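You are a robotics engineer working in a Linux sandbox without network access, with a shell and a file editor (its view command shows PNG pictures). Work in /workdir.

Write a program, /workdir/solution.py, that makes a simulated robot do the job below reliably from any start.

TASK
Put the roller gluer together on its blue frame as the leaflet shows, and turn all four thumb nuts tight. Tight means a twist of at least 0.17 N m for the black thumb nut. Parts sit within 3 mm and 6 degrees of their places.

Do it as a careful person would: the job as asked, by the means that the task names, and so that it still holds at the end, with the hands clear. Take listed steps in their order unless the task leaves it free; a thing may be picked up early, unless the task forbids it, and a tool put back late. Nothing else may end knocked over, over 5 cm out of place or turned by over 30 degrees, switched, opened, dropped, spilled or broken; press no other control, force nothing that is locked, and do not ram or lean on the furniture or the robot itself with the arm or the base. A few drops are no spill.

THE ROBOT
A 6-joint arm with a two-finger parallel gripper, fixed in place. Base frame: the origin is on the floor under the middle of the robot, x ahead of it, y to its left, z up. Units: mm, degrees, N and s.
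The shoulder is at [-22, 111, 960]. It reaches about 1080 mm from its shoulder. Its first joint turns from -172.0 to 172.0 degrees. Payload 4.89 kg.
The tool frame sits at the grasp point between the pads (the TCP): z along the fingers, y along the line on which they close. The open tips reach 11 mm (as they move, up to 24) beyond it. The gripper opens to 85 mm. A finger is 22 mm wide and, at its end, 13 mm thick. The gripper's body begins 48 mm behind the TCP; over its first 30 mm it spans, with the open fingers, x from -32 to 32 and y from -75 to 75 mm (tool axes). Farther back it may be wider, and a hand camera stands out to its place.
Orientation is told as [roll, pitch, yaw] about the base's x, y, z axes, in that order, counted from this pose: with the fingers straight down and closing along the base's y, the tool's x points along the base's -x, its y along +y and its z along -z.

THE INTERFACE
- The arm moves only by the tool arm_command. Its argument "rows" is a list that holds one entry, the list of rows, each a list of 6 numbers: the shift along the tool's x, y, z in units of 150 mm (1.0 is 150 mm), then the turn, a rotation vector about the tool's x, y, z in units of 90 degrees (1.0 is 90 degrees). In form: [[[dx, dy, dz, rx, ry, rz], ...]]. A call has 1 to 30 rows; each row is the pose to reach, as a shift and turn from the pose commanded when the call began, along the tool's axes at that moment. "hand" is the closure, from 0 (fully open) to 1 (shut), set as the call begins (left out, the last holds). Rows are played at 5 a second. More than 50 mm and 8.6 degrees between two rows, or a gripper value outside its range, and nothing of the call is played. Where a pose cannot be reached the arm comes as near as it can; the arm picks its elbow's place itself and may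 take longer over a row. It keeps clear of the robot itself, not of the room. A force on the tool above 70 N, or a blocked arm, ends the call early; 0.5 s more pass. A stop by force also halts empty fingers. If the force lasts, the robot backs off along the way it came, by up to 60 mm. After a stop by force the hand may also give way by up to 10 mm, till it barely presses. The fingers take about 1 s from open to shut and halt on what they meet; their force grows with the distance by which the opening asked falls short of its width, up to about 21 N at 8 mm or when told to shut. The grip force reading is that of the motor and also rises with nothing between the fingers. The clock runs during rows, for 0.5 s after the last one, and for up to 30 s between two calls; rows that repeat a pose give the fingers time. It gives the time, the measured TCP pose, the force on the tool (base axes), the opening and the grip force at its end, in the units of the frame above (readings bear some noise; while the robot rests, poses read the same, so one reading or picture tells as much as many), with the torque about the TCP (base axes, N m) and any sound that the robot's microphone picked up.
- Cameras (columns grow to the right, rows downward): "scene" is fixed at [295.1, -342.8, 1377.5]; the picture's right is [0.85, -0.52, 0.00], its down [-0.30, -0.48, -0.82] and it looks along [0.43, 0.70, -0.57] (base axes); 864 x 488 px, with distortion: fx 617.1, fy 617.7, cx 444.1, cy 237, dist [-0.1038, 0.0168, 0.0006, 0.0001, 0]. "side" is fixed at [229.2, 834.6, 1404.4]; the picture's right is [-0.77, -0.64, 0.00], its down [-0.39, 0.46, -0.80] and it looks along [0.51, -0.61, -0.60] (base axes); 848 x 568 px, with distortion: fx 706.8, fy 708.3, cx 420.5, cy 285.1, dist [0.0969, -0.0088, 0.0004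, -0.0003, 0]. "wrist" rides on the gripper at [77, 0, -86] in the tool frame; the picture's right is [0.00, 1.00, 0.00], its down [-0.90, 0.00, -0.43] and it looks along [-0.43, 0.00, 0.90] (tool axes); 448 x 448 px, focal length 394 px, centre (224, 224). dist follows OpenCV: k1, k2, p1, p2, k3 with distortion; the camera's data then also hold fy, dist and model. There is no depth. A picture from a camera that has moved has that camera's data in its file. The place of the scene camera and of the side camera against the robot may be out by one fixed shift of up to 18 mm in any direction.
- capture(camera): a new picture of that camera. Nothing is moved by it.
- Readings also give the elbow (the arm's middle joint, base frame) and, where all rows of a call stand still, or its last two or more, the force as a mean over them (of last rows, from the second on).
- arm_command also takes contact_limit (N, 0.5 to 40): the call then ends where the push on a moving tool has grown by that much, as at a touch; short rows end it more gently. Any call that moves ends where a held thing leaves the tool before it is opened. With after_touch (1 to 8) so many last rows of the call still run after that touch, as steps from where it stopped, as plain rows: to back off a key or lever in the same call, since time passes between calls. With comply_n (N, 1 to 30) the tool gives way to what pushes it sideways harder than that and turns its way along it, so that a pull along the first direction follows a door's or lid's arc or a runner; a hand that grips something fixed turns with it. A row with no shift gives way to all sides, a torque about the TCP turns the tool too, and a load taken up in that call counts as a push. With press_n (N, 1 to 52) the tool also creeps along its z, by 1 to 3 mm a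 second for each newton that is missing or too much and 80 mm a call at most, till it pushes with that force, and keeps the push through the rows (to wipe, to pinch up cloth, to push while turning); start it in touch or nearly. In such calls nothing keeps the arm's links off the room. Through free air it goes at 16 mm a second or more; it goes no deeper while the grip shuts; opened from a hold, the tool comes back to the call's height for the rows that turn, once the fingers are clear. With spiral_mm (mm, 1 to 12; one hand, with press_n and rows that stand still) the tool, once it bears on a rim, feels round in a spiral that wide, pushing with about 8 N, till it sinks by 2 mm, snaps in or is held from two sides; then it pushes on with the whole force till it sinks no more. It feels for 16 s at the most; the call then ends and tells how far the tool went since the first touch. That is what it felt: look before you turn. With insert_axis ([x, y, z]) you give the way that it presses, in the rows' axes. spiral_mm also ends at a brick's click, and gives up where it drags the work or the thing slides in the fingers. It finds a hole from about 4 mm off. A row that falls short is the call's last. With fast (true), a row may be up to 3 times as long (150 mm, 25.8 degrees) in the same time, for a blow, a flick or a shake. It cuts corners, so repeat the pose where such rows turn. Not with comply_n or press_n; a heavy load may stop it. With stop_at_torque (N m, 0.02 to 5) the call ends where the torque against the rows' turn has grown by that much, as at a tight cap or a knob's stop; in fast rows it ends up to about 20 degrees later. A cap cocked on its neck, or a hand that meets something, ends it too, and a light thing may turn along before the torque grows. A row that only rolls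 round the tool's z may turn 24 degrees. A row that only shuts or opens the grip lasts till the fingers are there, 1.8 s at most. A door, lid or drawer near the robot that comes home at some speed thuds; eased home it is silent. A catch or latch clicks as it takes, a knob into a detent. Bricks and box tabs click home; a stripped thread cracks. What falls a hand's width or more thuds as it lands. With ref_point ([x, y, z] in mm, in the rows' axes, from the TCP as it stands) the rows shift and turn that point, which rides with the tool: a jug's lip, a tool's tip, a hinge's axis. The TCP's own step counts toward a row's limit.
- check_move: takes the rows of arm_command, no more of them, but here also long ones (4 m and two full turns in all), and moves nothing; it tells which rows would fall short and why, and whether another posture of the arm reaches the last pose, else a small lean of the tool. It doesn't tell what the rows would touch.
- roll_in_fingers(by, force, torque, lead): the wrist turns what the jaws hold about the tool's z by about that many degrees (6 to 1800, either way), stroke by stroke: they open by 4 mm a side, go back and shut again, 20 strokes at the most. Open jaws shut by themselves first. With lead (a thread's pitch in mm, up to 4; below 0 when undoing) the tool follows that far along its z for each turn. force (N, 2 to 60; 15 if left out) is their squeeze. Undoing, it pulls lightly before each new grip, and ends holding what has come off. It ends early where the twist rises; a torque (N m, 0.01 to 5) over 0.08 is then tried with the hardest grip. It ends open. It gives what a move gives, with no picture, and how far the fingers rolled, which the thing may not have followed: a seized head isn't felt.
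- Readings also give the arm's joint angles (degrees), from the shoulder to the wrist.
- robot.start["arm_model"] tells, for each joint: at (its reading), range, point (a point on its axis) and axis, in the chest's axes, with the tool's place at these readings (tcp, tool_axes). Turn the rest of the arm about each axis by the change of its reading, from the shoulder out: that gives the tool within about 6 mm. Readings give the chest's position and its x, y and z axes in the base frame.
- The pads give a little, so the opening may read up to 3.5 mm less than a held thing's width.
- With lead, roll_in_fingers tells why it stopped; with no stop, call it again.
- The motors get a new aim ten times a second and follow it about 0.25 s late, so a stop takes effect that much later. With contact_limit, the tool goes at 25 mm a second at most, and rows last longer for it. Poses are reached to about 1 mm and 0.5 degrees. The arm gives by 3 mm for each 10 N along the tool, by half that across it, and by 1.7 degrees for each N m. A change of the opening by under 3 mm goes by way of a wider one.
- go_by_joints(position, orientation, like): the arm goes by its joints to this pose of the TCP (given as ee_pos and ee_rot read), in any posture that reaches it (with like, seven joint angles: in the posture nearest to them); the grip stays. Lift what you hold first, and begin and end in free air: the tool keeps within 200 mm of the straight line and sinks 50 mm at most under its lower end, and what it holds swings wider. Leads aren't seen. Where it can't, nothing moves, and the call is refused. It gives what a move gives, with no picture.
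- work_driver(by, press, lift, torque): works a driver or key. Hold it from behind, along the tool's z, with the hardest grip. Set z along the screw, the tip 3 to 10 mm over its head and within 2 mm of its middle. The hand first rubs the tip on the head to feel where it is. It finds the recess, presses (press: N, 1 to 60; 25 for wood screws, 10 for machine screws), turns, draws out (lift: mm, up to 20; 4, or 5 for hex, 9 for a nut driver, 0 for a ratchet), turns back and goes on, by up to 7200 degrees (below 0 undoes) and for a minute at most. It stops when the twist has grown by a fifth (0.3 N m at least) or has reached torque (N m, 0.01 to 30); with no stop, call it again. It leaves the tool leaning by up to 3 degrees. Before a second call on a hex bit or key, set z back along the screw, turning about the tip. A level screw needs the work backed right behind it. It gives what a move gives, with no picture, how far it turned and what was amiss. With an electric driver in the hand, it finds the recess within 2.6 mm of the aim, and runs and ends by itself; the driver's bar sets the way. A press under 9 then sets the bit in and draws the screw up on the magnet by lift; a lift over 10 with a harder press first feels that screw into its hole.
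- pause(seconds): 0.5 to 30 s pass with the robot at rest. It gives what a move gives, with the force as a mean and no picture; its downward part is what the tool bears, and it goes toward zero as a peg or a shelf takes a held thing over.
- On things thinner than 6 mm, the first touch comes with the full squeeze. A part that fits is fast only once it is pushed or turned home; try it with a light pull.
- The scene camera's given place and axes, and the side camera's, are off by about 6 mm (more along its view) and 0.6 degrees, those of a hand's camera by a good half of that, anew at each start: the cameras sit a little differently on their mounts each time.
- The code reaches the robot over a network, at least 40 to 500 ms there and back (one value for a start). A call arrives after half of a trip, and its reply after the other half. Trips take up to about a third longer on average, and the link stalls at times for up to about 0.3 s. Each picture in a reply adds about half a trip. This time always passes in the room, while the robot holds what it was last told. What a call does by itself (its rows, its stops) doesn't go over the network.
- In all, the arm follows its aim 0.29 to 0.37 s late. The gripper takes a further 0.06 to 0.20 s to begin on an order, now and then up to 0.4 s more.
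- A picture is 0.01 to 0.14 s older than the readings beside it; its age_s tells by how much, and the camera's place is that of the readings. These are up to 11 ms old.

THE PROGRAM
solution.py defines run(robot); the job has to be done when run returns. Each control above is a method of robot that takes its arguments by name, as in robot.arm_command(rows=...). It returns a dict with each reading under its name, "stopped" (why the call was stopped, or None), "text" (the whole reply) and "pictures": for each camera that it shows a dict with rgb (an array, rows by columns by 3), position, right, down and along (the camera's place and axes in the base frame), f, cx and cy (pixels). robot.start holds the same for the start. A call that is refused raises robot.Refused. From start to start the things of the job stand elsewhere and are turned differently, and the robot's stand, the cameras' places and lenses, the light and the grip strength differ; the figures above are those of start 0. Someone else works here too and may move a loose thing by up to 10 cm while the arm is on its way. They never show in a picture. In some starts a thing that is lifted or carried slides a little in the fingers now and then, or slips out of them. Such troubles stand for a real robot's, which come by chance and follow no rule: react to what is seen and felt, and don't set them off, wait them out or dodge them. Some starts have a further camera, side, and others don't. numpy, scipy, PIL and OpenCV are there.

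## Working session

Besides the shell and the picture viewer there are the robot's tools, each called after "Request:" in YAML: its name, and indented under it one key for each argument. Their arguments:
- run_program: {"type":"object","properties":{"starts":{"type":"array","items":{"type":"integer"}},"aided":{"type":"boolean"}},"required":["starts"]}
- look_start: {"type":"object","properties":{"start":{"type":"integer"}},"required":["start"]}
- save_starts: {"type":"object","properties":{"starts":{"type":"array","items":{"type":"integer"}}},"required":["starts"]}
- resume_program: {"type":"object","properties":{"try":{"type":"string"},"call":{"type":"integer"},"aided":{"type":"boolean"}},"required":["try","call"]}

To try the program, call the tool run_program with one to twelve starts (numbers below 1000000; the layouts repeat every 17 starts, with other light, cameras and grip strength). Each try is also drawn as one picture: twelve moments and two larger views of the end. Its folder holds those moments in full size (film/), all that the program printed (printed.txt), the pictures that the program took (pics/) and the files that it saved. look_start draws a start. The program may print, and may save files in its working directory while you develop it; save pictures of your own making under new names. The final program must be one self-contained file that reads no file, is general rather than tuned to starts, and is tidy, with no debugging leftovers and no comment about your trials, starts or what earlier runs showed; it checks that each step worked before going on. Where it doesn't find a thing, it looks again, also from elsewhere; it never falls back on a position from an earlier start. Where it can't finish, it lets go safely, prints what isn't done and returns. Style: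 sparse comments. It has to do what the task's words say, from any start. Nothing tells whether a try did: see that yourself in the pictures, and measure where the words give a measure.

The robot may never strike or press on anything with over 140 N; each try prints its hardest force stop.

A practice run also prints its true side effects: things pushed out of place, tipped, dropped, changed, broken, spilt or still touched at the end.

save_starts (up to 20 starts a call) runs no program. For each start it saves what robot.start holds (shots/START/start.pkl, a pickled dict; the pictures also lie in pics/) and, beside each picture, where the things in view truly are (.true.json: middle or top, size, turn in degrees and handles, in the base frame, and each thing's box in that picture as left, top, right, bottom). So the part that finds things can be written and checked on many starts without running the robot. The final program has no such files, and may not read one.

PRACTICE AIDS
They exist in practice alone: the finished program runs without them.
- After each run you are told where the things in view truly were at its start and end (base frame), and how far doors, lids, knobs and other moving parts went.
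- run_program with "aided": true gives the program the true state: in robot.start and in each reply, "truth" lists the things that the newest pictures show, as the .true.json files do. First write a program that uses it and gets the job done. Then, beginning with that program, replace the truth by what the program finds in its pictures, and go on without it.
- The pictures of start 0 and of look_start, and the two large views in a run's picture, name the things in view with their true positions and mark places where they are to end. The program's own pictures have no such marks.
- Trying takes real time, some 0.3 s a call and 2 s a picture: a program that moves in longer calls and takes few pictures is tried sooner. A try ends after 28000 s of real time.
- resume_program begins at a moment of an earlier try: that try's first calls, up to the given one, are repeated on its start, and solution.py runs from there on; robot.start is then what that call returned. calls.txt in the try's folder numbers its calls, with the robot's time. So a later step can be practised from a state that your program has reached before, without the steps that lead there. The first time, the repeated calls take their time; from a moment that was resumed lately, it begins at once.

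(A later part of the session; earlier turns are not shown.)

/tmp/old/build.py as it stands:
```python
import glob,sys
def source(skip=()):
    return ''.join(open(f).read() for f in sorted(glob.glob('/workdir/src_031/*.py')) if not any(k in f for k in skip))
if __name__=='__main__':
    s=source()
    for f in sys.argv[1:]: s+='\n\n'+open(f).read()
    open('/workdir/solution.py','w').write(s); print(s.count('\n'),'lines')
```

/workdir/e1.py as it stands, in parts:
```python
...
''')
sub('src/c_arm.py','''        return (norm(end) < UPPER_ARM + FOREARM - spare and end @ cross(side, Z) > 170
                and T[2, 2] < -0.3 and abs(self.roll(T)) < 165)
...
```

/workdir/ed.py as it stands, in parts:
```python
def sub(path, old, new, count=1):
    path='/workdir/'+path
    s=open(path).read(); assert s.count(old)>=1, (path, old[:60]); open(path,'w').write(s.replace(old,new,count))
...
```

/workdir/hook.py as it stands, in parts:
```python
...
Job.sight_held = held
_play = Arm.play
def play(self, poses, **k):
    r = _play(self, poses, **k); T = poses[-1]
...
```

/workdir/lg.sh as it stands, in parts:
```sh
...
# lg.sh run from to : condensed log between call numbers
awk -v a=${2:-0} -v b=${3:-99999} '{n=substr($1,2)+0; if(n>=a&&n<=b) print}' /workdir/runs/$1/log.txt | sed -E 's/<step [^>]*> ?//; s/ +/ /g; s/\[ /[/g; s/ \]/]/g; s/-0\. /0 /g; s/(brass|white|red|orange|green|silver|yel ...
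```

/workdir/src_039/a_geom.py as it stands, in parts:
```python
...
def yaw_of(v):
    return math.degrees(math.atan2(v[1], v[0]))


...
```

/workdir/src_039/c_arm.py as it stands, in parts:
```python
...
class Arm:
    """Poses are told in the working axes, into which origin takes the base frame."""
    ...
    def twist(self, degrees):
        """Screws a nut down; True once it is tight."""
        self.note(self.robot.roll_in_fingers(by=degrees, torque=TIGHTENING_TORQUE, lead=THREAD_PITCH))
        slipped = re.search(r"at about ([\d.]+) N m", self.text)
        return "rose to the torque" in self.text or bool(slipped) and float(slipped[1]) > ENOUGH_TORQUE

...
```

```bash
cd /workdir && cat src/a_geom.py src/d_vision.py; cat build.py
```

```text
"""Puts the roller gluer together on its blue frame and turns its four thumb nuts tight.

The hand's camera finds the frame and the parts by fitting solid models to its pictures. Each part is then
gripped, measured in the fingers, lowered by feel, and looked at in its place before the next is begun.
Lengths are in mm and angles in degrees; poses are 4 x 4 matrices, in the frame's axes once it has been found.
"""
import collections
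import contextlib
import copy
import functools
import itertools
import math
import re

import cv2
import numpy as np
from scipy import ndimage
from scipy.spatial.transform import Rotation

X, Y, Z = np.eye(3)
DOWN = np.diag([-1.0, 1.0, -1.0])


# ---------------------------------------------------------------- poses

def turn(axis, degrees):
    return Rotation.from_rotvec(np.asarray(axis, float) * degrees, degrees=True).as_matrix()


def pose(p=(0, 0, 0), R=None):
    T = np.eye(4)
    T[:3, 3] = p
    if R is not None:
        T[:3, :3] = R
    return T


def flat(x, y, z, yaw=0.0):
    return pose((x, y, z), turn(Z, yaw))


def inv(T):
    return pose(-T[:3, :3].T @ T[:3, 3], T[:3, :3].T)


def apply(T, points):
    return np.asarray(points, float) @ T[:3, :3].T + T[:3, 3]


def shifted(T, by):
    return pose(T[:3, 3] + by, T[:3, :3])


def nudged(T, d):
    """T shifted by d[:3] and turned about its own origin by d[3:] degrees, in the outer axes."""
    return pose(T[:3, 3] + d[:3], turn(d[3:], 1) @ T[:3, :3])


def rotvec(R):
    return Rotation.from_matrix(R).as_rotvec(degrees=True)


def norm(v):
    return math.hypot(*v)


def cross(a, b):
    return np.array([a[1] * b[2] - a[2] * b[1], a[2] * b[0] - a[0] * b[2], a[0] * b[1] - a[1] * b[0]])


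def unit(v):
    return np.asarray(v, float) / max(norm(v), 1e-12)


def angle(a, b):
    return math.degrees(math.acos(np.clip(unit(a) @ unit(b), -1, 1)))


def yaw_of(v):
    return math.degrees(math.atan2(v[1], v[0]))


def gap(A, B):
    return norm(A[:3, 3] - B[:3, 3]), norm(rotvec(A[:3, :3] @ B[:3, :3].T))


# ---------------------------------------------------------------- solids

class Box:
    def __init__(self, centre, size, paint=None):
        self.c, self.h, self.paint = np.array(centre, float), np.array(size, float) / 2, paint

    def distance(self, p):
        q = np.abs(p - self.c) - self.h
        return np.linalg.norm(np.maximum(q, 0), axis=-1) + np.minimum(q.max(-1), 0)

    def span(self, o, d):
        middle, half = (self.c[:, None] - o) / d, self.h[:, None] / np.abs(d)
        return (middle - half).max(0), (middle + half).min(0)

    def edges(self, step):
        for k in range(3):
            n = max(2, round(2 * self.h[k] / step))
            for i in (-1, 1):
                for j in (-1, 1):
                    p = np.tile(np.roll([0.0, i, j], k), (n, 1))
                    p[:, k] = (np.arange(n) + 0.5) * 2 / n - 1
                    yield self.c + p * self.h, np.tile(np.eye(3)[k], (n, 1))

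    def outline(self, eye, step):
        return []

    def skin(self, step):
        axes = [np.linspace(-1, 1, max(2, math.ceil(2 * h / step) + 1)) for h in self.h]
        g = np.stack(np.meshgrid(*axes), -1).reshape(-1, 3)
        return self.c + g[np.abs(g).max(1) > 0.999] * self.h


class Cyl:
    def __init__(self, centre, axis, diameter, length, paint=None):
        self.c, self.k, self.r, self.l, self.paint = np.array(centre, float), axis, diameter / 2, length / 2, paint
        self.a, self.u, self.v = np.roll(np.eye(3), -axis, 0)

    def distance(self, p):
        p = p - self.c
        a, b = np.hypot(p @ self.u, p @ self.v) - self.r, np.abs(p[..., self.k]) - self.l
        return np.hypot(np.maximum(a, 0), np.maximum(b, 0)) + np.minimum(np.maximum(a, b), 0)

    def span(self, o, d):
        (oa, ou, ov), (da, du, dv) = ([w[(self.k + i) % 3] for i in range(3)] for w in (o - self.c[:, None], d))
        a, b = du * du + dv * dv, ou * du + ov * dv
        root = a * self.r ** 2 - (ou * dv - ov * du) ** 2
        s, middle, half = np.sqrt(np.maximum(root, 0)), -oa / da, self.l / np.abs(da)
        return np.maximum((-b - s) / a, middle - half), np.where(root > 0, np.minimum((s - b) / a, middle + half), -1e9)

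    def ring(self, step):
        t = np.linspace(0, 2 * np.pi, max(12, round(2 * np.pi * self.r / step)), endpoint=False)[:, None] + 0.1
        return np.cos(t) * self.u + np.sin(t) * self.v

    def edges(self, step):
        out = self.ring(step)
        for end in (-1, 1):
            yield self.c + end * self.l * self.a + self.r * out, np.cross(self.a, out)

    def outline(self, eye, step):
        e = eye - self.c
        e = e - (e @ self.a) * self.a
        if norm(e) < 1.2 * self.r:
            return []
        n = max(2, round(2 * self.l / step))
        line = self.c + ((np.arange(n) + 0.5) * 2 / n - 1)[:, None] * self.l * self.a
        cos = self.r / norm(e)
        side = np.cross(self.a, unit(e)) * math.sqrt(1 - cos * cos)
        return [(line + self.r * (cos * unit(e) + s * side), np.tile(self.a, (n, 1))) for s in (-1, 1)]

    def skin(self, step):
        out = self.ring(step)
        along = np.linspace(-self.l, self.l, max(2, math.ceil(2 * self.l / step) + 1))
        rings = [(t, self.r) for t in along]
        rings += [(t, r) for t in along[[0, -1]] for r in np.arange(self.r - step, 0, -step)]
        return self.c + np.concatenate([t * self.a + r * out for t, r in rings])


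class Shape:
    """A union of boxes and cylinders, less some cuts."""

    def __init__(self, solids, cuts=(), step=2.0):
        self.solids, self.cuts, self.step = solids, cuts, step
        found = [(p, t, np.full(len(p), i if i < len(solids) else 0))
                 for i, s in enumerate([*solids, *cuts]) for p, t in s.edges(step)]
        p, t, owner = map(np.concatenate, zip(*found))
        u = np.cross(t, np.where(np.abs(t[:, 2:]) > 0.9, X, Z))
        u = np.where(np.abs(t[:, :1]) + np.abs(t[:, 2:]) < 1e-6, X, u)
        u /= np.linalg.norm(u, axis=1, keepdims=True)
        v = np.cross(t, u)
        filled = sum(self.distance(p + 0.4 * (math.cos(a) * u + math.sin(a) * v)) < 0
                     for a in (np.arange(8) + 0.5) * np.pi / 4)
        crease = filled % 4 != 0
        self.points, self.tangents, self.owner = p[crease], t[crease], owner[crease]
        skin = np.concatenate([s.skin(4.0) for s in solids])
        self.skin = skin[self.distance(skin) < 0.005]
        self.lo, self.hi = self.skin.min(0), self.skin.max(0)
        self.radius = float(np.linalg.norm(self.skin, axis=1).max())
        self.bounds = Box((self.lo + self.hi) / 2, self.hi - self.lo + 1)
        self.corners = np.stack(np.meshgrid(*zip(self.lo, self.hi)), -1).reshape(-1, 3)

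    def distance(self, p):
        d = np.min([s.distance(p) for s in self.solids], 0)
        for cut in self.cuts:
            d = np.maximum(d, -cut.distance(p))
        return d

    def cast(self, o, d):
        """Where rays o + t d first meet the shape (inf for a miss), and which solid they meet."""
        shape = np.broadcast_shapes(o.shape, d.shape)
        o, d = (np.broadcast_to(w, shape).reshape(-1, 3).T.copy() for w in (o, np.where(np.abs(d) < 1e-7, 1e-7, d)))
        depth, which = np.full(d.shape[1], np.inf), np.zeros(d.shape[1], int)
        near, far = self.bounds.span(o, d)
        close = np.flatnonzero(near < far)
        if len(close):
            o, d, hits = o[:, close], d[:, close], []
            holes = [cut.span(o, d) for cut in self.cuts]
            for solid in self.solids:
                near, far = solid.span(o, d)
                for a, b in holes:
                    near = np.where((a <= near + 1e-6) & (b > near), b, near)
                hits.append(np.where((near < far - 1e-6) & (far > 0), near, np.inf))
            depth[close], which[close] = np.min(hits, 0), np.argmin(hits, 0)
        return depth.reshape(shape[:-1]), which.reshape(shape[:-1])

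    def hides(self, eye, p, slack=0.7):
        d = p - eye
        length = np.sqrt(np.einsum("ij,ij->i", d, d))
        return self.cast(eye, d / length[:, None])[0] < length - slack

    def seen_edges(self, eye):
        found = [(self.points, self.tangents, self.owner)]
        for i, solid in enumerate(self.solids):
            found += [(p, t, np.full(len(p), i)) for p, t in solid.outline(eye, self.step)]
        p, t, owner = map(np.concatenate, zip(*found))
        seen = ~self.hides(eye, p) & (self.distance(p) > -0.2)
        return p[seen], t[seen], owner[seen]


# ---------------------------------------------------------------- seeing

GIVEN_MOUNT = pose((76.8, 0, -86.13), turn((-19.98, -19.98, 88.39), 1))
BENCH_GREEN = np.array([100.0, 121.0, 96.0])
# Each paint's weight, its mean redness, yellowness and brightness, and the lower triangle of its scatter.
PALETTE = [
    ("bench", 11.27, (-5.5, 3.8, 59.3), (0.5, 0.0, 0.5, -0.2, 0.0, 0.8)),
    ("bench", 0.73, (-5.0, 3.7, 55.2), (1.1, 0.1, 0.8, 0.0, -0.1, 1.7)),
    ("blue", 0.98, (-5.2, -7.9, 52.9), (2.3, 2.0, 1.7, -0.3, -0.1, 2.4)),
    ("blue", 3.02, (-4.4, -7.3, 58.4), (2.4, 2.7, 1.5, 1.1, 0.3, 2.6)),
    ("wood", 2.32, (10.8, 15.5, 60.7), (1.7, 1.1, 1.4, -0.4, 0.1, 2.0)),
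    ("wood", 0.68, (9.6, 15.6, 54.3), (3.1, 2.2, 1.5, 0.7, 0.1, 2.0)),
    ("pale", 0.02, (-1.5, 3.3, 56.2), (2.0, 0.1, 1.7, 0.5, 0.0, 1.7)),
    ("pale", 0.72, (1.1, 3.9, 60.0), (1.6, 1.3, 1.6, 0.2, -0.2, 2.7)),
    ("pale", 0.47, (1.3, 4.0, 64.9), (1.4, 1.2, 1.9, -0.1, 0.2, 1.5)),
    ("pale", 0.28, (-0.8, -0.2, 65.9), (1.5, 1.3, 1.9, 0.6, 0.0, 1.3)),
    ("black", 0.2, (1.0, 2.9, 48.7), (2.0, 1.4, 2.0, 0.1, 0.5, 2.0)),
    ("black", 0.8, (1.6, 2.6, 55.2), (1.2, 0.5, 1.2, 1.0, 0.4, 3.0)),
    ("brass", 0.6, (10.8, 27.5, 58.0), (2.5, 2.0, 2.1, -1.2, 0.3, 2.7)),
    ("brass", 0.24, (4.5, 21.6, 52.5), (3.0, 1.1, 4.3, 0.8, -0.3, 1.8)),
    ("brass", 0.16, (0.7, 8.7, 64.5), (2.6, 5.8, 5.0, -0.7, -0.3, 1.7)),
    ("yellow", 0.28, (8.9, 32.0, 57.3), (2.3, 1.5, 2.9, -1.0, 1.1, 2.5)),
    ("yellow", 0.72, (4.9, 27.1, 63.4), (3.1, 3.7, 2.8, -0.5, 0.0, 1.1)),
    ("orange", 1.0, (22.7, 24.6, 58.0), (5.1, 5.3, 3.0, -0.9, 0.1, 3.4)),
    ("red", 1.0, (33.7, 19.3, 57.3), (6.7, 3.4, 1.1, -0.3, -1.1, 3.7)),
    ("green", 1.0, (-18.5, 10.6, 57.0), (2.6, -0.7, 1.1, 0.2, 0.1, 2.3)),
    ("purple", 1.0, (10.4, -10.0, 59.9), (1.8, -1.3, 1.5, -0.1, 1.0, 2.4)),
]
PAINTS = list(dict.fromkeys(paint for paint, *_ in PALETTE))


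def sample(image, uv, how=cv2.INTER_LINEAR):
    flat_uv = uv.reshape(len(uv), -1, 2).astype(np.float32)
    found = cv2.remap(image, flat_uv[..., 0], flat_uv[..., 1], how, borderMode=cv2.BORDER_REPLICATE)
    return found.reshape(uv.shape[:-1] + image.shape[2:])


def balanced(rgb):
    """The picture with its colours scaled so that the bench, where it does not shine, has its usual green."""
    for _ in range(3):
        pixels = rgb[::3, ::3].reshape(-1, 3)
        r, g, b = np.log(pixels + 2).T
        greenish = (g - r > 0.04) & (g - b > 0.02) & (g - r < 0.45)
        if greenish.sum() > 100:
            rgb = rgb * (BENCH_GREEN / np.median(pixels[greenish & (g - r >= np.median((g - r)[greenish]))], 0))
    return rgb.astype(np.float32)


def features(rgb):
    r, g, b = np.moveaxis(np.clip(rgb, 0, 255), -1, 0)
    total = r + g + b + 60
    return np.array([100 * (r - g) / total, 100 * ((r + g) / 2 - b) / total, 10 * np.log(total)])


def sheen(colour):
    """How the bench's colour strays from the usual one across the picture, as a smooth surface."""
    small = colour[:, 4::8, 4::8] - features(BENCH_GREEN)[:, None, None]
    v, u = np.meshgrid(*(np.linspace(-1, 1, n) for n in small.shape[1:]), indexing="ij")
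    terms = np.array([(u ** i * v ** j).ravel() for i in range(5) for j in range(5 - i)]).T
    stray = small.reshape(3, -1).T
    fit = np.zeros_like(stray)
    for scale in (1.5, 1.2, 1.0, 0.8, 0.8):
        weight = np.exp(-(((stray - fit) / (scale, 0.8 * scale, 1.5 * scale)) ** 2).sum(1) / 2)[:, None]
        normal = terms.T @ (weight * terms) + 3 * np.eye(terms.shape[1])
        fit = terms @ np.linalg.solve(normal, terms.T @ (weight * stray))
    fit = np.clip(fit, (-2, -2, -3), (3.6, 2, 3)).T.reshape(small.shape).astype(np.float32)
    return np.array([cv2.resize(plane, colour.shape[:0:-1]) for plane in fit])


class View:
    """A picture and its camera. A hand camera's view follows later changes to its mount."""

    def __init__(self, picture, origin, mount=None, width=85.0):
        self.f = np.array([picture["f"], picture.get("fy", picture["f"])])
        self.centre = np.array([picture["cx"], picture["cy"]]) - 0.5
        rgb = picture["rgb"]
        if "dist" in picture:
            K = np.array([[self.f[0], 0, self.centre[0]], [0, self.f[1], self.centre[1]], [0, 0, 1]])
            rgb = cv2.undistort(rgb, K, np.array(picture["dist"], float))
        self.rgb = balanced(cv2.GaussianBlur(rgb.astype(np.float32), (0, 0), 0.6))
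        self.size = np.array(rgb.shape[1::-1])
        axes = np.column_stack([picture[k] for k in ("right", "down", "along")])
        self.tool = origin @ pose(picture["position"], Rotation.from_matrix(axes).as_matrix()) @ inv(GIVEN_MOUNT)
        self.mount = GIVEN_MOUNT if mount is None else mount
        self.fingers = None if mount is None else hand_shape(round(width), False)

    @property
    def T(self):
        return self.tool @ self.mount

    @property
    def eye(self):
        return self.T[:3, 3]

    def likeness(self):
        """For each paint and pixel, from 0 to 1, how well the paint could explain the pixel."""
        colour = features(self.rgb)
        colour, matt = colour.reshape(3, -1), (colour - sheen(colour)).reshape(3, -1)
        density = np.zeros((len(PAINTS), colour.shape[1]), np.float32)
        for paint, weight, mean, lower in PALETTE:
            L = np.zeros((3, 3), np.float32)
            L[np.tril_indices(3)] = lower
            z = np.linalg.inv(L) @ ((matt if paint == "bench" else colour) - np.float32(mean)[:, None])
            density[PAINTS.index(paint)] += weight * (1 + (z * z).sum(0) / 6) ** -4.5 / L.diagonal().prod()
        return (density / (0.8 * density + 0.2 * density.sum(0) + 1e-6)).reshape(-1, *self.rgb.shape[:2])

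    def project(self, p):
        q = apply(inv(self.T), p)
        return q[..., :2] / np.maximum(q[..., 2:], 1) * self.f + self.centre

    def rays(self, uv):
        d = np.concatenate([(uv - self.centre) / self.f, np.ones_like(uv[..., :1])], -1) @ self.T[:3, :3].T
        return d / np.linalg.norm(d, axis=-1, keepdims=True)

    def at_height(self, uv, z):
        d = self.rays(np.asarray(uv, float))
        return self.eye + d * (z - self.eye[2]) / np.minimum(d[..., 2:], -0.05)

    def shows(self, p, others=(), border=3):
        uv = self.project(p)
        shown = ((uv > border) & (uv < self.size - 1 - border)).all(1)
        if not shown.any():
            return shown
        eye, middle = self.eye, p[shown].mean(0)
        way, spread = unit(middle - eye), np.linalg.norm(p[shown] - middle, axis=1).max()
        for thing in [Thing(self.fingers, self.tool), *others] if self.fingers else others:
            to = thing.T[:3, 3] - eye
            if to @ to - (to @ way) ** 2 < (thing.shape.radius + spread) ** 2 and shown.any():
                shown[shown] = ~thing.hides(eye, p[shown])
        return shown

    def nearest_edges(self, uv, n, reach):
        """For each pixel, the way along n to the likeliest edge within reach, and that edge's contrast."""
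        step = 0.25 if reach < 3 else 0.5
        half = round(0.75 / step + 0.1)
        s = np.arange(-reach - 1, reach + 1.01, step)
        line, along = uv[:, None] + s[:, None] * n[:, None], (n[:, ::-1] * [1, -1])[:, None]
        profile = sum(sample(self.rgb, line + k * along, cv2.INTER_CUBIC) for k in (-1, 0, 1)) / 3
        g, s = np.linalg.norm(profile[:, 2 * half:] - profile[:, :-2 * half], axis=2), s[half:-half]
        a, b, c = g[:, :-2], g[:, 1:-1], g[:, 2:]
        peaks = b * (b >= a) * (b >= c)
        i, j = np.arange(len(g)), (np.minimum(peaks, 40) ** 0.5 * np.exp(-(s[1:-1] / reach) ** 2)).argmax(1)
        a, b, c = a[i, j], b[i, j], c[i, j]
        return s[j + 1] + step * np.clip(0.5 * (a - c) / np.minimum(a - 2 * b + c, -1e-6), -1, 1), peaks[i, j]


class Edges:
    """How far a shape's edges lie from those in a view, and how that changes with its pose and the camera's."""

    def __init__(self, view, shape, T, reach, others=()):
        p, t, _ = shape.seen_edges(apply(inv(T), view.eye))
        p, t = apply(T, p), t @ T[:3, :3].T
        uv = view.project(p)
        along = view.project(p + t) - uv
        length = np.linalg.norm(along, axis=1)
        keep = view.shows(p, others) & (length > 0.35 * view.f[0] / norm(T[:3, 3] - view.eye))
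        p, uv, n = p[keep], uv[keep], (along[keep] / length[keep, None])[:, ::-1] * [1, -1]
        self.count = len(p)
        self.off, contrast = view.nearest_edges(uv, n, reach) if len(p) else np.zeros((2, 0))
        self.weight = np.clip(contrast / 30, 0, 1) ** 2 * (contrast > 7)
        self.found = int(((contrast > 9) & (np.abs(self.off) < 1.2)).sum())
        q = apply(inv(view.T), p)
        g = np.column_stack([n, -(n * q[:, :2]).sum(1) / q[:, 2]]) * view.f[0] / q[:, 2:]
        outer = g @ view.T[:3, :3].T
        self.by_pose = np.column_stack([outer, np.radians(np.cross(p - T[:3, 3], outer))])
        self.by_camera = -np.column_stack([g, np.radians(np.cross(q, g))])


def solve(J, off, weight, scale, prior, drift):
    """A robust least-squares step; prior is the information that pulls the earlier drift back."""
    step = np.zeros(J.shape[1])
    for _ in range(5):
        w = weight / (1 + ((off - J @ step) / scale) ** 2)
        step = np.linalg.solve(J.T @ (J * w[:, None]) + prior, J.T @ (w * off) - prior @ drift)
    return step


def leeway(shift, swing, axes=np.eye(3)):
    """How far a pose may be out, along and about the given axes."""
    return np.kron(np.eye(2), axes) * np.r_[np.broadcast_to(shift, 3), np.broadcast_to(swing, 3)]


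def refine(shape, T, views, spread, others=(), reaches=(4, 3, 2, 1.5)):
    """Fits a pose to edges; also returns how many edge points were found and how many looked for."""
    prior, drift = np.linalg.inv(spread @ spread.T + 1e-4 * np.eye(6)), np.zeros(6)
    for reach in reaches:
        seen = [Edges(view, shape, T, reach, others) for view in views]
        J, off, weight = map(np.concatenate, zip(*((e.by_pose, e.off, e.weight) for e in seen)))
        step = solve(J, off, weight, max(0.4, reach / 4), prior, drift)
        T, drift = nudged(T, step), drift + step
    return T, sum(e.found for e in seen), sum(e.count for e in seen)


def calibrate(mount, F, views, reaches):
    """Corrects the camera's mount from views of the frame; returns the frame's pose and the share of edges found."""
    prior = np.diag(np.array([9, 9, 9, 0.01, 0.01, 9, 5, 5, 5, 1, 1, 1]) ** -2.0)
    for reach in reaches:
        seen = [Edges(view, FRAME, F, reach) for view in views]
        J, K, off, weight = map(np.concatenate, zip(*((e.by_pose, e.by_camera, e.off, e.weight) for e in seen)))
        step = solve(np.hstack([J, K]), off, weight, max(0.4, reach / 4), prior, np.zeros(12))
        F = nudged(F, step[:6])
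        mount[:] = mount @ pose(step[6:9], turn(step[9:], 1))
    return F, sum(e.found for e in seen) / max(sum(e.count for e in seen), 1)


class Stencil:
    """The points of a shape that a view shows, with a halo round them, to score nearby poses by colour."""

    def __init__(self, view, shape, T, others=(), cells=26):
        self.view, eye = view, apply(inv(T), view.eye)

        def rays(uv):
            return view.rays(uv) @ T[:3, :3]

        box = np.clip(view.project(apply(T, shape.corners)), -100, view.size + 100)
        pitch = max(1.0, math.sqrt(np.prod(np.ptp(box, axis=0))) / cells)
        axes = [np.arange(a - pitch, b + pitch + 1, pitch) for a, b in zip(box.min(0), box.max(0))]
        grid = np.stack(np.meshgrid(*axes), -1)
        depth, solid = shape.cast(eye, rays(grid))
        away, nearest = ndimage.distance_transform_edt(~np.isfinite(depth), return_indices=True)
        body, rim = np.nonzero(np.isfinite(depth)), tuple(nearest[:, away == 1])
        # The halo lies a few pixels beyond the outline, which is found by stepping outward from the rim's cells.
        steps = np.arange(0.5, pitch + 6)
        outward = grid[rim][:, None] + steps[:, None] * (grid[away == 1] - grid[rim])[:, None] / pitch
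        clear = np.cumsum(~np.isfinite(shape.cast(eye, rays(outward))[0]), 1)
        i, j = np.nonzero(np.isin(clear, (3, 5)) & (np.diff(clear, prepend=0) > 0) & np.isfinite(depth[rim])[:, None])
        uv = np.concatenate([grid[body], outward[i, j]])
        depth, solid = (np.concatenate([found[body], found[rim][i]]) for found in (depth, solid))
        points, inside = eye + rays(uv) * depth[:, None], np.arange(len(uv)) < len(body[0])
        shown = view.shows(apply(T, points), others, border=1)
        self.share = (shown & inside).sum() / max(inside.sum(), 1)
        self.points, self.inside = points[shown], inside[shown]
        self.paints = np.array([PAINTS.index(s.paint) for s in shape.solids])[solid[shown]]
        self.weights = np.where(self.inside, 1 / max(self.inside.sum(), 1), -1 / max((~self.inside).sum(), 1))

    def values(self, poses, paints):
        view, M = self.view, (inv(self.view.T) @ poses).astype(np.float32)
        x, y, z = (M[:, :3, :3] @ self.points.T.astype(np.float32) + M[:, :3, 3:]).transpose(1, 0, 2)
        u, v = (np.clip((w / z * float(view.f[i]) + float(view.centre[i] + 0.5)).astype(int), 0, view.size[i] - 1)
                for i, w in enumerate((x, y)))
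        return view.likeness.take((paints * view.size[1] + v) * view.size[0] + u)

    def score(self, poses):
        return self.values(poses, self.paints) @ self.weights

    def ground(self, T, others):
        """For each point of the halo, whether it shows the bench or a known thing."""
        halo = apply(T, self.points[~self.inside])
        known = ~self.view.shows(self.view.eye + 3 * (halo - self.view.eye), others, border=0)
        return known | (self.values(T[None], 0)[0, ~self.inside] > 0.3)


def scattered(T, d):
    poses = np.tile(T, (len(d), 1, 1))
    poses[:, :3, :3] = Rotation.from_rotvec(d[:, 3:], degrees=True).as_matrix() @ T[:3, :3]
    poses[:, :3, 3] += d[:, :3]
    return poses


def colour_score(stencils, poses):
    return sum(s.share * s.score(poses) for s in stencils) / max(sum(s.share for s in stencils), 0.3)


def search(shape, T, views, spread, others=(), rounds=3):
    """Fits a pose by colour, from further off than edges allow."""
    rng = np.random.default_rng(0)
    for _ in range(rounds):
        stencils = [Stencil(view, shape, T, others) for view in views]
        mean, width = np.zeros(spread.shape[1]), 1.0
        for _ in range(3):
            d = mean + width * rng.normal(size=(90, len(mean)))
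            d[0] = mean
            scores = colour_score(stencils, scattered(T, d @ spread.T))
            best = d[np.argsort(-scores)[:10]]
            mean, width = best.mean(0), best.std(0) + 0.15 * width
        T, spread = nudged(T, spread @ mean), 0.5 * spread
    return T, scores.max()


def scan(shape, view, poses, reach, others=()):
    """Slides each pose about by up to reach, and returns them with their scores, best first."""
    steps = np.linspace(-reach, reach, 9)
    d = np.array([(x, y, 0, 0, 0, 0) for x in steps for y in steps])
    found = []
    for T in poses:
        moved = scattered(T, d)
        scores = colour_score([Stencil(view, shape, T, others, cells=20)], moved)
        found.append((scores.max(), moved[scores.argmax()]))
    return sorted(found, key=lambda item: -item[0])


def calibrate_roughly(mount, F, views):
    """Shifts the camera's mount until the views agree on where the frame's colour is; returns the frame's pose."""
    fits = [search(FRAME, F, [view], leeway(8, (0, 0, 3)))[0] for view in views]
    J = np.vstack([np.hstack([np.eye(3), -view.T[:3, :3]]) for view in views] + [np.diag([0, 0, 1, 0.1, 0.1, 0.1])])
    found = np.linalg.lstsq(J, np.concatenate([T[:3, 3] for T in fits] + [np.zeros(6)]), rcond=None)[0]
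    mount[:] = mount @ pose(found[3:])
    return pose(found[:3], fits[0][:3, :3])


def blobs(view, paint, radius, height):
    """Places at this height where the view shows a patch of the paint of about this radius, each with its contrast."""
    small = [cv2.resize(view.likeness[PAINTS.index(p)], None, fx=0.25, fy=0.25, interpolation=cv2.INTER_AREA)
             for p in (paint, "bench", "blue", "wood")]
    r = 0.25 * radius * view.f[0] / norm(view.at_height(view.centre, height) - view.eye)
    response = cv2.GaussianBlur(small[0], (0, 0), 0.6 * r) - cv2.GaussianBlur(small[0], (0, 0), 1.5 * r)
    response *= 0.2 + cv2.GaussianBlur(np.minimum(sum(small[1:]), 1), (0, 0), 1.5 * r)
    v, u = np.nonzero((response == ndimage.maximum_filter(response, 2 * round(r / 2) + 3)) & (response > 0.06))
    return list(zip(response[v, u], view.at_height(np.column_stack([u, v]) * 4 + 1.5, height)))
import glob,sys
def source(skip=()):
    return ''.join(open(f).read() for f in sorted(glob.glob('/workdir/src/*.py')) if not any(k in f for k in skip))
if __name__=='__main__':
    s=source()
    for f in sys.argv[1:]: s+='\n\n'+open(f).read()
    open('/workdir/solution.py','w').write(s); print(s.count('\n'),'lines')
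```

```bash
cd /workdir && for r in $(grep -l 'strokes slip' runs/039_*/log.txt); do echo $r; grep -E 'roll_in_fingers|tighten' $r | sed -E 's/mean force: [^|]*\| //; s/<step[^>]*>//; s/roll_in_fingers//; s/ +/ /g; s/.torque.: 0.25, .lead.: 1.0//' | cut -c1-150; done; grep -n 'yaw_of' src/*.py
```

```text
runs/039_start380/log.txt
[244 1059s] tighten <black thumb nut [ 52. 19.5 138. ]>
[247 1124s] {'by': 1200, } -> fingers rolled: 1050.0 | strokes: 7
[248 1213s] {'by': 900, } -> fingers rolled: 768.0 | strokes: 8 | stopped: the twist at the wrist rose to the torque asked for
[249 1236s] {'by': 600, } -> fingers rolled: 1.0 | strokes: 2 | stopped: the twist at the wrist rose to the torque asked for
[264 1274s] tighten <black thumb nut [-52. -19.5 138. ]>
[267 1336s] {'by': 1200, } -> fingers rolled: 1050.0 | strokes: 7
[268 1408s] {'by': 900, } -> fingers rolled: 680.0 | strokes: 6 | stopped: it turns too hard, or the strokes slip, at about 0.17 N m
[269 1446s] {'by': 600, } -> fingers rolled: 1.0 | strokes: 2 | stopped: the twist at the wrist rose to the torque asked for
[270 1469s] {'by': 600, } -> fingers rolled: 1.0 | strokes: 2 | stopped: the twist at the wrist rose to the torque asked for
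[309 1586s] tighten <black thumb nut [ 26. -68. 95.5]>
[312 1658s] {'by': 1200, } -> fingers rolled: 1050.0 | strokes: 7
[313 1718s] {'by': 900, } -> fingers rolled: 672.0 | strokes: 7 | stopped: the twist at the wrist rose to the torque asked for
[314 1728s] {'by': 600, } -> fingers rolled: 1.0 | strokes: 2 | stopped: the twist at the wrist rose to the torque asked for
[329 1762s] tighten <black thumb nut [ 26. -123. 95.5]>
[332 1812s] {'by': 1200, } -> fingers rolled: 1050.0 | strokes: 7
[333 1862s] {'by': 900, } -> fingers rolled: 672.0 | strokes: 7 | stopped: the twist at the wrist rose to the torque asked for
[334 1877s] {'by': 600, } -> fingers rolled: 0.0 | strokes: 2 | stopped: the twist at the wrist rose to the torque asked for
runs/039_start392/log.txt
[210 941s] tighten <black thumb nut [ 52. 19.5 138. ]>
[213 1005s] {'by': 1200, } -> fingers rolled: 1050.0 | strokes: 7
[214 1094s] {'by': 900, } -> fingers rolled: 798.0 | strokes: 7 | stopped: the twist at the wrist rose to the torque asked for
[215 1113s] {'by': 600, } -> fingers rolled: 1.0 | strokes: 2 | stopped: the twist at the wrist rose to the torque asked for
[231 1147s] tighten <black thumb nut [-52. -19.5 138. ]>
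[234 1210s] {'by': 1200, } -> fingers rolled: 1050.0 | strokes: 7
[235 1296s] {'by': 900, } -> fingers rolled: 680.0 | strokes: 6 | stopped: it turns too hard, or the strokes slip, at about 0.23 N m
[236 1329s] {'by': 600, } -> fingers rolled: 1.0 | strokes: 2 | stopped: the twist at the wrist rose to the torque asked for
[287 1478s] tighten <black thumb nut [ 26. -68. 95.5]>
[290 1546s] {'by': 1200, } -> fingers rolled: 1050.0 | strokes: 7
[291 1612s] {'by': 900, } -> fingers rolled: 679.0 | strokes: 7 | stopped: the twist at the wrist rose to the torque asked for
[292 1625s] {'by': 600, } -> fingers rolled: 1.0 | strokes: 2 | stopped: the twist at the wrist rose to the torque asked for
[308 1663s] tighten <black thumb nut [ 26. -123. 95.5]>
[311 1712s] {'by': 1200, } -> fingers rolled: 1050.0 | strokes: 7
[312 1764s] {'by': 900, } -> fingers rolled: 672.0 | strokes: 7 | stopped: the twist at the wrist rose to the torque asked for
[313 1806s] {'by': 600, } -> fingers rolled: 303.0 | strokes: 6 | stopped: the twist at the wrist rose to the torque asked for
runs/039_start393/log.txt
[193 849s] tighten <black thumb nut [ 52. 19.5 138. ]>
[196 918s] {'by': 1200, } -> fingers rolled: 1050.0 | strokes: 7
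[197 1001s] {'by': 900, } -> fingers rolled: 741.0 | strokes: 7 | stopped: the twist at the wrist rose to the torque asked for
[198 1026s] {'by': 600, } -> fingers rolled: 0.0 | strokes: 2 | stopped: the twist at the wrist rose to the torque asked for
[213 1067s] tighten <black thumb nut [-52. -19.5 138. ]>
[216 1125s] {'by': 1200, } -> fingers rolled: 1050.0 | strokes: 7
[217 1198s] {'by': 900, } -> fingers rolled: 680.0 | strokes: 6 | stopped: it turns too hard, or the strokes slip, at about 0.19 N m
[218 1242s] {'by': 600, } -> fingers rolled: 52.0 | strokes: 2 | stopped: the twist at the wrist rose to the torque asked for
[219 1266s] {'by': 600, } -> fingers rolled: 1.0 | strokes: 2 | stopped: the twist at the wrist rose to the torque asked for
[258 1367s] tighten <black thumb nut [ 26. -68. 95.5]>
[261 1446s] {'by': 1200, } -> fingers rolled: 1050.0 | strokes: 7
[262 1515s] {'by': 900, } -> fingers rolled: 691.0 | strokes: 6 | stopped: the twist at the wrist rose to the torque asked for
[263 1531s] {'by': 600, } -> fingers rolled: 0.0 | strokes: 2 | stopped: the twist at the wrist rose to the torque asked for
[278 1574s] tighten <black thumb nut [ 26. -123. 95.5]>
[281 1631s] {'by': 1200, } -> fingers rolled: 1050.0 | strokes: 7
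[282 1693s] {'by': 900, } -> fingers rolled: 670.0 | strokes: 7 | stopped: the twist at the wrist rose to the torque asked for
[283 1706s] {'by': 600, } -> fingers rolled: 0.0 | strokes: 2 | stopped: the twist at the wrist rose to the torque asked for
runs/039_start394/log.txt
[238 1081s] tighten <black thumb nut [ 52. 19.5 138. ]>
[241 1145s] {'by': 1200, } -> fingers rolled: 1050.0 | strokes: 7
[242 1240s] {'by': 900, } -> fingers rolled: 766.0 | strokes: 8 | stopped: the twist at the wrist rose to the torque asked for
[243 1262s] {'by': 600, } -> fingers rolled: 0.0 | strokes: 2 | stopped: the twist at the wrist rose to the torque asked for
[258 1299s] tighten <black thumb nut [-52. -19.5 138. ]>
[261 1360s] {'by': 1200, } -> fingers rolled: 1050.0 | strokes: 7
[262 1448s] {'by': 900, } -> fingers rolled: 680.0 | strokes: 6 | stopped: it turns too hard, or the strokes slip, at about 0.23 N m
[263 1495s] {'by': 600, } -> fingers rolled: 0.0 | strokes: 2 | stopped: the twist at the wrist rose to the torque asked for
[302 1601s] tighten <black thumb nut [ 26. -68. 95.5]>
[305 1664s] {'by': 1200, } -> fingers rolled: 1050.0 | strokes: 7
[306 1722s] {'by': 900, } -> fingers rolled: 667.0 | strokes: 7 | stopped: the twist at the wrist rose to the torque asked for
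[307 1733s] {'by': 600, } -> fingers rolled: 0.0 | strokes: 2 | stopped: the twist at the wrist rose to the torque asked for
[322 1762s] tighten <black thumb nut [ 26. -123. 95.5]>
[325 1810s] {'by': 1200, } -> fingers rolled: 1050.0 | strokes: 7
[326 1862s] {'by': 900, } -> fingers rolled: 682.0 | strokes: 6 | stopped: the twist at the wrist rose to the torque asked for
[327 1874s] {'by': 600, } -> fingers rolled: 0.0 | strokes: 2 | stopped: the twist at the wrist rose to the torque asked for
runs/039_start395/log.txt
[204 1114s] tighten <black thumb nut [ 52. 19.5 138. ]>
[207 1179s] {'by': 1200, } -> fingers rolled: 1050.0 | strokes: 7
[208 1266s] {'by': 900, } -> fingers rolled: 740.0 | strokes: 7 | stopped: the twist at the wrist rose to the torque asked for
[209 1291s] {'by': 600, } -> fingers rolled: 0.0 | strokes: 2 | stopped: the twist at the wrist rose to the torque asked for
[224 1331s] tighten <black thumb nut [-52. -19.5 138. ]>
[227 1406s] {'by': 1200, } -> fingers rolled: 1050.0 | strokes: 7
[228 1505s] {'by': 900, } -> fingers rolled: 680.0 | strokes: 6 | stopped: it turns too hard, or the strokes slip, at about 0.22 N m
[229 1546s] {'by': 600, } -> fingers rolled: 7.0 | strokes: 2 | stopped: the twist at the wrist rose to the torque asked for
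[268 1645s] tighten <black thumb nut [ 26. -68. 95.5]>
[271 1696s] {'by': 1200, } -> fingers rolled: 1050.0 | strokes: 7
[272 1740s] {'by': 900, } -> fingers rolled: 662.0 | strokes: 6 | stopped: the twist at the wrist rose to the torque asked for
[273 1752s] {'by': 600, } -> fingers rolled: 0.0 | strokes: 2 | stopped: the twist at the wrist rose to the torque asked for
[288 1787s] tighten <black thumb nut [ 26. -123. 95.5]>
[291 1838s] {'by': 1200, } -> fingers rolled: 1050.0 | strokes: 7
[292 1899s] {'by': 900, } -> fingers rolled: 662.0 | strokes: 6 | stopped: the twist at the wrist rose to the torque asked for
[293 1914s] {'by': 600, } -> fingers rolled: 0.0 | strokes: 2 | stopped: the twist at the wrist rose to the torque asked for
runs/039_start398/log.txt
[191 948s] tighten <black thumb nut [ 52. 19.5 138. ]>
[194 1011s] {'by': 1200, } -> fingers rolled: 1050.0 | strokes: 7
[195 1095s] {'by': 900, } -> fingers rolled: 722.0 | strokes: 7 | stopped: the twist at the wrist rose to the torque asked for
[196 1122s] {'by': 600, } -> fingers rolled: 1.0 | strokes: 2 | stopped: the twist at the wrist rose to the torque asked for
[211 1158s] tighten <black thumb nut [-52. -19.5 138. ]>
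[214 1219s] {'by': 1200, } -> fingers rolled: 1050.0 | strokes: 7
[215 1298s] {'by': 900, } -> fingers rolled: 680.0 | strokes: 6 | stopped: it turns too hard, or the strokes slip, at about 0.17 N m
[216 1342s] {'by': 600, } -> fingers rolled: 63.0 | strokes: 2 | stopped: the twist at the wrist rose to the torque asked for
[217 1365s] {'by': 600, } -> fingers rolled: 1.0 | strokes: 2 | stopped: the twist at the wrist rose to the torque asked for
[288 1556s] tighten <black thumb nut [ 26. -68. 95.5]>
[291 1628s] {'by': 1200, } -> fingers rolled: 1050.0 | strokes: 7
[292 1685s] {'by': 900, } -> fingers rolled: 688.0 | strokes: 7 | stopped: the twist at the wrist rose to the torque asked for
[293 1695s] {'by': 600, } -> fingers rolled: 1.0 | strokes: 2 | stopped: the twist at the wrist rose to the torque asked for
[308 1723s] tighten <black thumb nut [ 26. -123. 95.5]>
[311 1768s] {'by': 1200, } -> fingers rolled: 1050.0 | strokes: 7
[312 1824s] {'by': 900, } -> fingers rolled: 674.0 | strokes: 7 | stopped: the twist at the wrist rose to the torque asked for
[313 1836s] {'by': 600, } -> fingers rolled: 1.0 | strokes: 2 | stopped: the twist at the wrist rose to the torque asked for
runs/039_start399/log.txt
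[198 977s] tighten <black thumb nut [ 52. 19.5 138. ]>
[201 1043s] {'by': 1200, } -> fingers rolled: 1050.0 | strokes: 7
[202 1117s] {'by': 900, } -> fingers rolled: 680.0 | strokes: 6 | stopped: it turns too hard, or the strokes slip, at about 0.21 N m
[203 1156s] {'by': 600, } -> fingers rolled: 17.0 | strokes: 2 | stopped: the twist at the wrist rose to the torque asked for
[230 1215s] tighten <black thumb nut [-52. -19.5 138. ]>
[233 1277s] {'by': 1200, } -> fingers rolled: 1050.0 | strokes: 7
[234 1356s] {'by': 900, } -> fingers rolled: 680.0 | strokes: 6 | stopped: it turns too hard, or the strokes slip, at about 0.17 N m
[235 1405s] {'by': 600, } -> fingers rolled: 31.0 | strokes: 3 | stopped: the twist at the wrist rose to the torque asked for
[236 1440s] {'by': 600, } -> fingers rolled: 59.0 | strokes: 2 | stopped: the twist at the wrist rose to the torque asked for
[277 1560s] tighten <black thumb nut [ 26. -68. 95.5]>
[280 1627s] {'by': 1200, } -> fingers rolled: 1050.0 | strokes: 7
[281 1678s] {'by': 900, } -> fingers rolled: 672.0 | strokes: 6 | stopped: the twist at the wrist rose to the torque asked for
[282 1689s] {'by': 600, } -> fingers rolled: 1.0 | strokes: 2 | stopped: the twist at the wrist rose to the torque asked for
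[297 1722s] tighten <black thumb nut [ 26. -123. 95.5]>
[300 1768s] {'by': 1200, } -> fingers rolled: 1050.0 | strokes: 7
[301 1820s] {'by': 900, } -> fingers rolled: 677.0 | strokes: 7 | stopped: the twist at the wrist rose to the torque asked for
[302 1861s] {'by': 600, } -> fingers rolled: 321.0 | strokes: 7 | stopped: the twist at the wrist rose to the torque asked for
src/a_geom.py:79:def yaw_of(v):
```

```bash
cd /workdir && python build.py && python - <<'E'
import ast,re,collections
s=open('solution.py').read(); t=ast.parse(s)
names=collections.Counter(re.findall(r'[A-Za-z_]\w*',s))
defs=set()
for n in ast.walk(t):
    if isinstance(n,(ast.FunctionDef,ast.ClassDef)): defs.add(n.name)
    elif isinstance(n,ast.Name) and isinstance(n.ctx,ast.Store): defs.add(n.id)
    elif isinstance(n,ast.Attribute) and isinstance(n.ctx,ast.Store): defs.add(n.attr)
    elif isinstance(n,ast.arg): defs.add(n.arg)
    elif isinstance(n,ast.alias): defs.add(n.asname or n.name)
print([d for d in defs if names[d]<2])
stores=collections.Counter(); loads=collections.Counter()
for n in ast.walk(t):
    if isinstance(n,ast.Attribute): (stores if isinstance(n.ctx,ast.Store) else loads)[n.attr]+=1
print('attrs never read',[a for a in stores if not loads[a]])
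for f in ast.walk(t):
    if isinstance(f,ast.FunctionDef):
        st={n.id for n in ast.walk(f) if isinstance(n,ast.Name) and isinstance(n.ctx,ast.Store)}|{a.arg for a in f.args.args}
        ld={n.id for n in ast.walk(f) if isinstance(n,ast.Name) and isinstance(n.ctx,ast.Load)}
        u=st-ld-{'_','self'}
        if u: print(f.name,u)
E
grep -n 'self.force\|\.force\b' solution.py; grep -n '#' solution.py | cut -c1-150
```

```text
1964 lines
['run', 'yaw_of', 'force']
attrs never read ['force']
outline {'eye', 'step'}
432:        self.width, self.force = reply["grip_width"], self.origin[:3, :3] @ reply["contact_force"]
24:# ---------------------------------------------------------------- poses
87:# ---------------------------------------------------------------- solids
225:# ---------------------------------------------------------------- the kit
370:# The leaflet's steps: the part, its place, how far above that it first meets the frame, and how far it may be
371:# left to slide down by itself.
408:# ---------------------------------------------------------------- the arm
552:# ---------------------------------------------------------------- seeing
556:# Each paint's weight, its mean redness, yellowness and brightness, and the lower triangle of its scatter.
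774:        # The halo lies a few pixels beyond the outline, which is found by stepping outward from the rim's cells.
864:# ---------------------------------------------------------------- the bench, in the frame's axes
1001:        # A wide patch is the floor beyond the bench's edge, over which a finger may hang.
1146:# ---------------------------------------------------------------- planning
1148:# A grasp is the tool's pose in the part's axes: G as it comes, H once the jaws have pulled the part square.
1382:# ---------------------------------------------------------------- the job
1384:# Where the camera is aimed round the frame, and the hand's roll and lean in each round of a search.
1409:    # -- moving and looking
1476:    # -- finding the frame and the parts
1567:    # -- taking and laying down
1579:                # The frame or a glare may hide it from here.
1747:        # Of two alike, the one nearer to the growing machine goes first.
1755:    # -- putting parts in
1810:        # Bearings are kept outward in their guides, clear of the rollers' shoulders.
1896:    # -- the whole
1937:                # What is believed about the loose parts may be wrong, so stock is taken anew.
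```

```bash
cd /workdir && python - <<'E'
from ed import sub
sub('src/a_geom.py','''def yaw_of(v):
    return math.degrees(math.atan2(v[1], v[0]))


''','')
sub('src/c_arm.py','''        self.width, self.force = reply["grip_width"], self.origin[:3, :3] @ reply["contact_force"]
        self.stopped, self.text = reply.get("stopped"), reply["text"]
''','''        self.width, self.stopped, self.text = reply["grip_width"], reply.get("stopped"), reply["text"]
''')
sub('hook.py','''_play = Arm.play
''','''_note = Arm.note
def note(self, reply):
    _note(self, reply); self.force = self.origin[:3, :3] @ reply["contact_force"]
Arm.note = note
_play = Arm.play
''')
E
grep -ln yaw_of *.py | head; rm -rf src_040 && cp -r src src_040 && python build.py hook.py && OMP_NUM_THREADS=1 python -c "import solution"; python -c "
print([(n,n%17) for n in (403,404,405,406,419,424,5003,5005,5009,5011,5012,5014)])"
```

```text
sol_037_dev.py
solution.py
sv2.py
t1.py
t14.py
t18.py
t20.py
t26.py
t3.py
t38.py
2122 lines
[(403, 12), (404, 13), (405, 14), (406, 15), (419, 11), (424, 16), (5003, 5), (5005, 7), (5009, 11), (5011, 13), (5012, 14), (5014, 16)]
```

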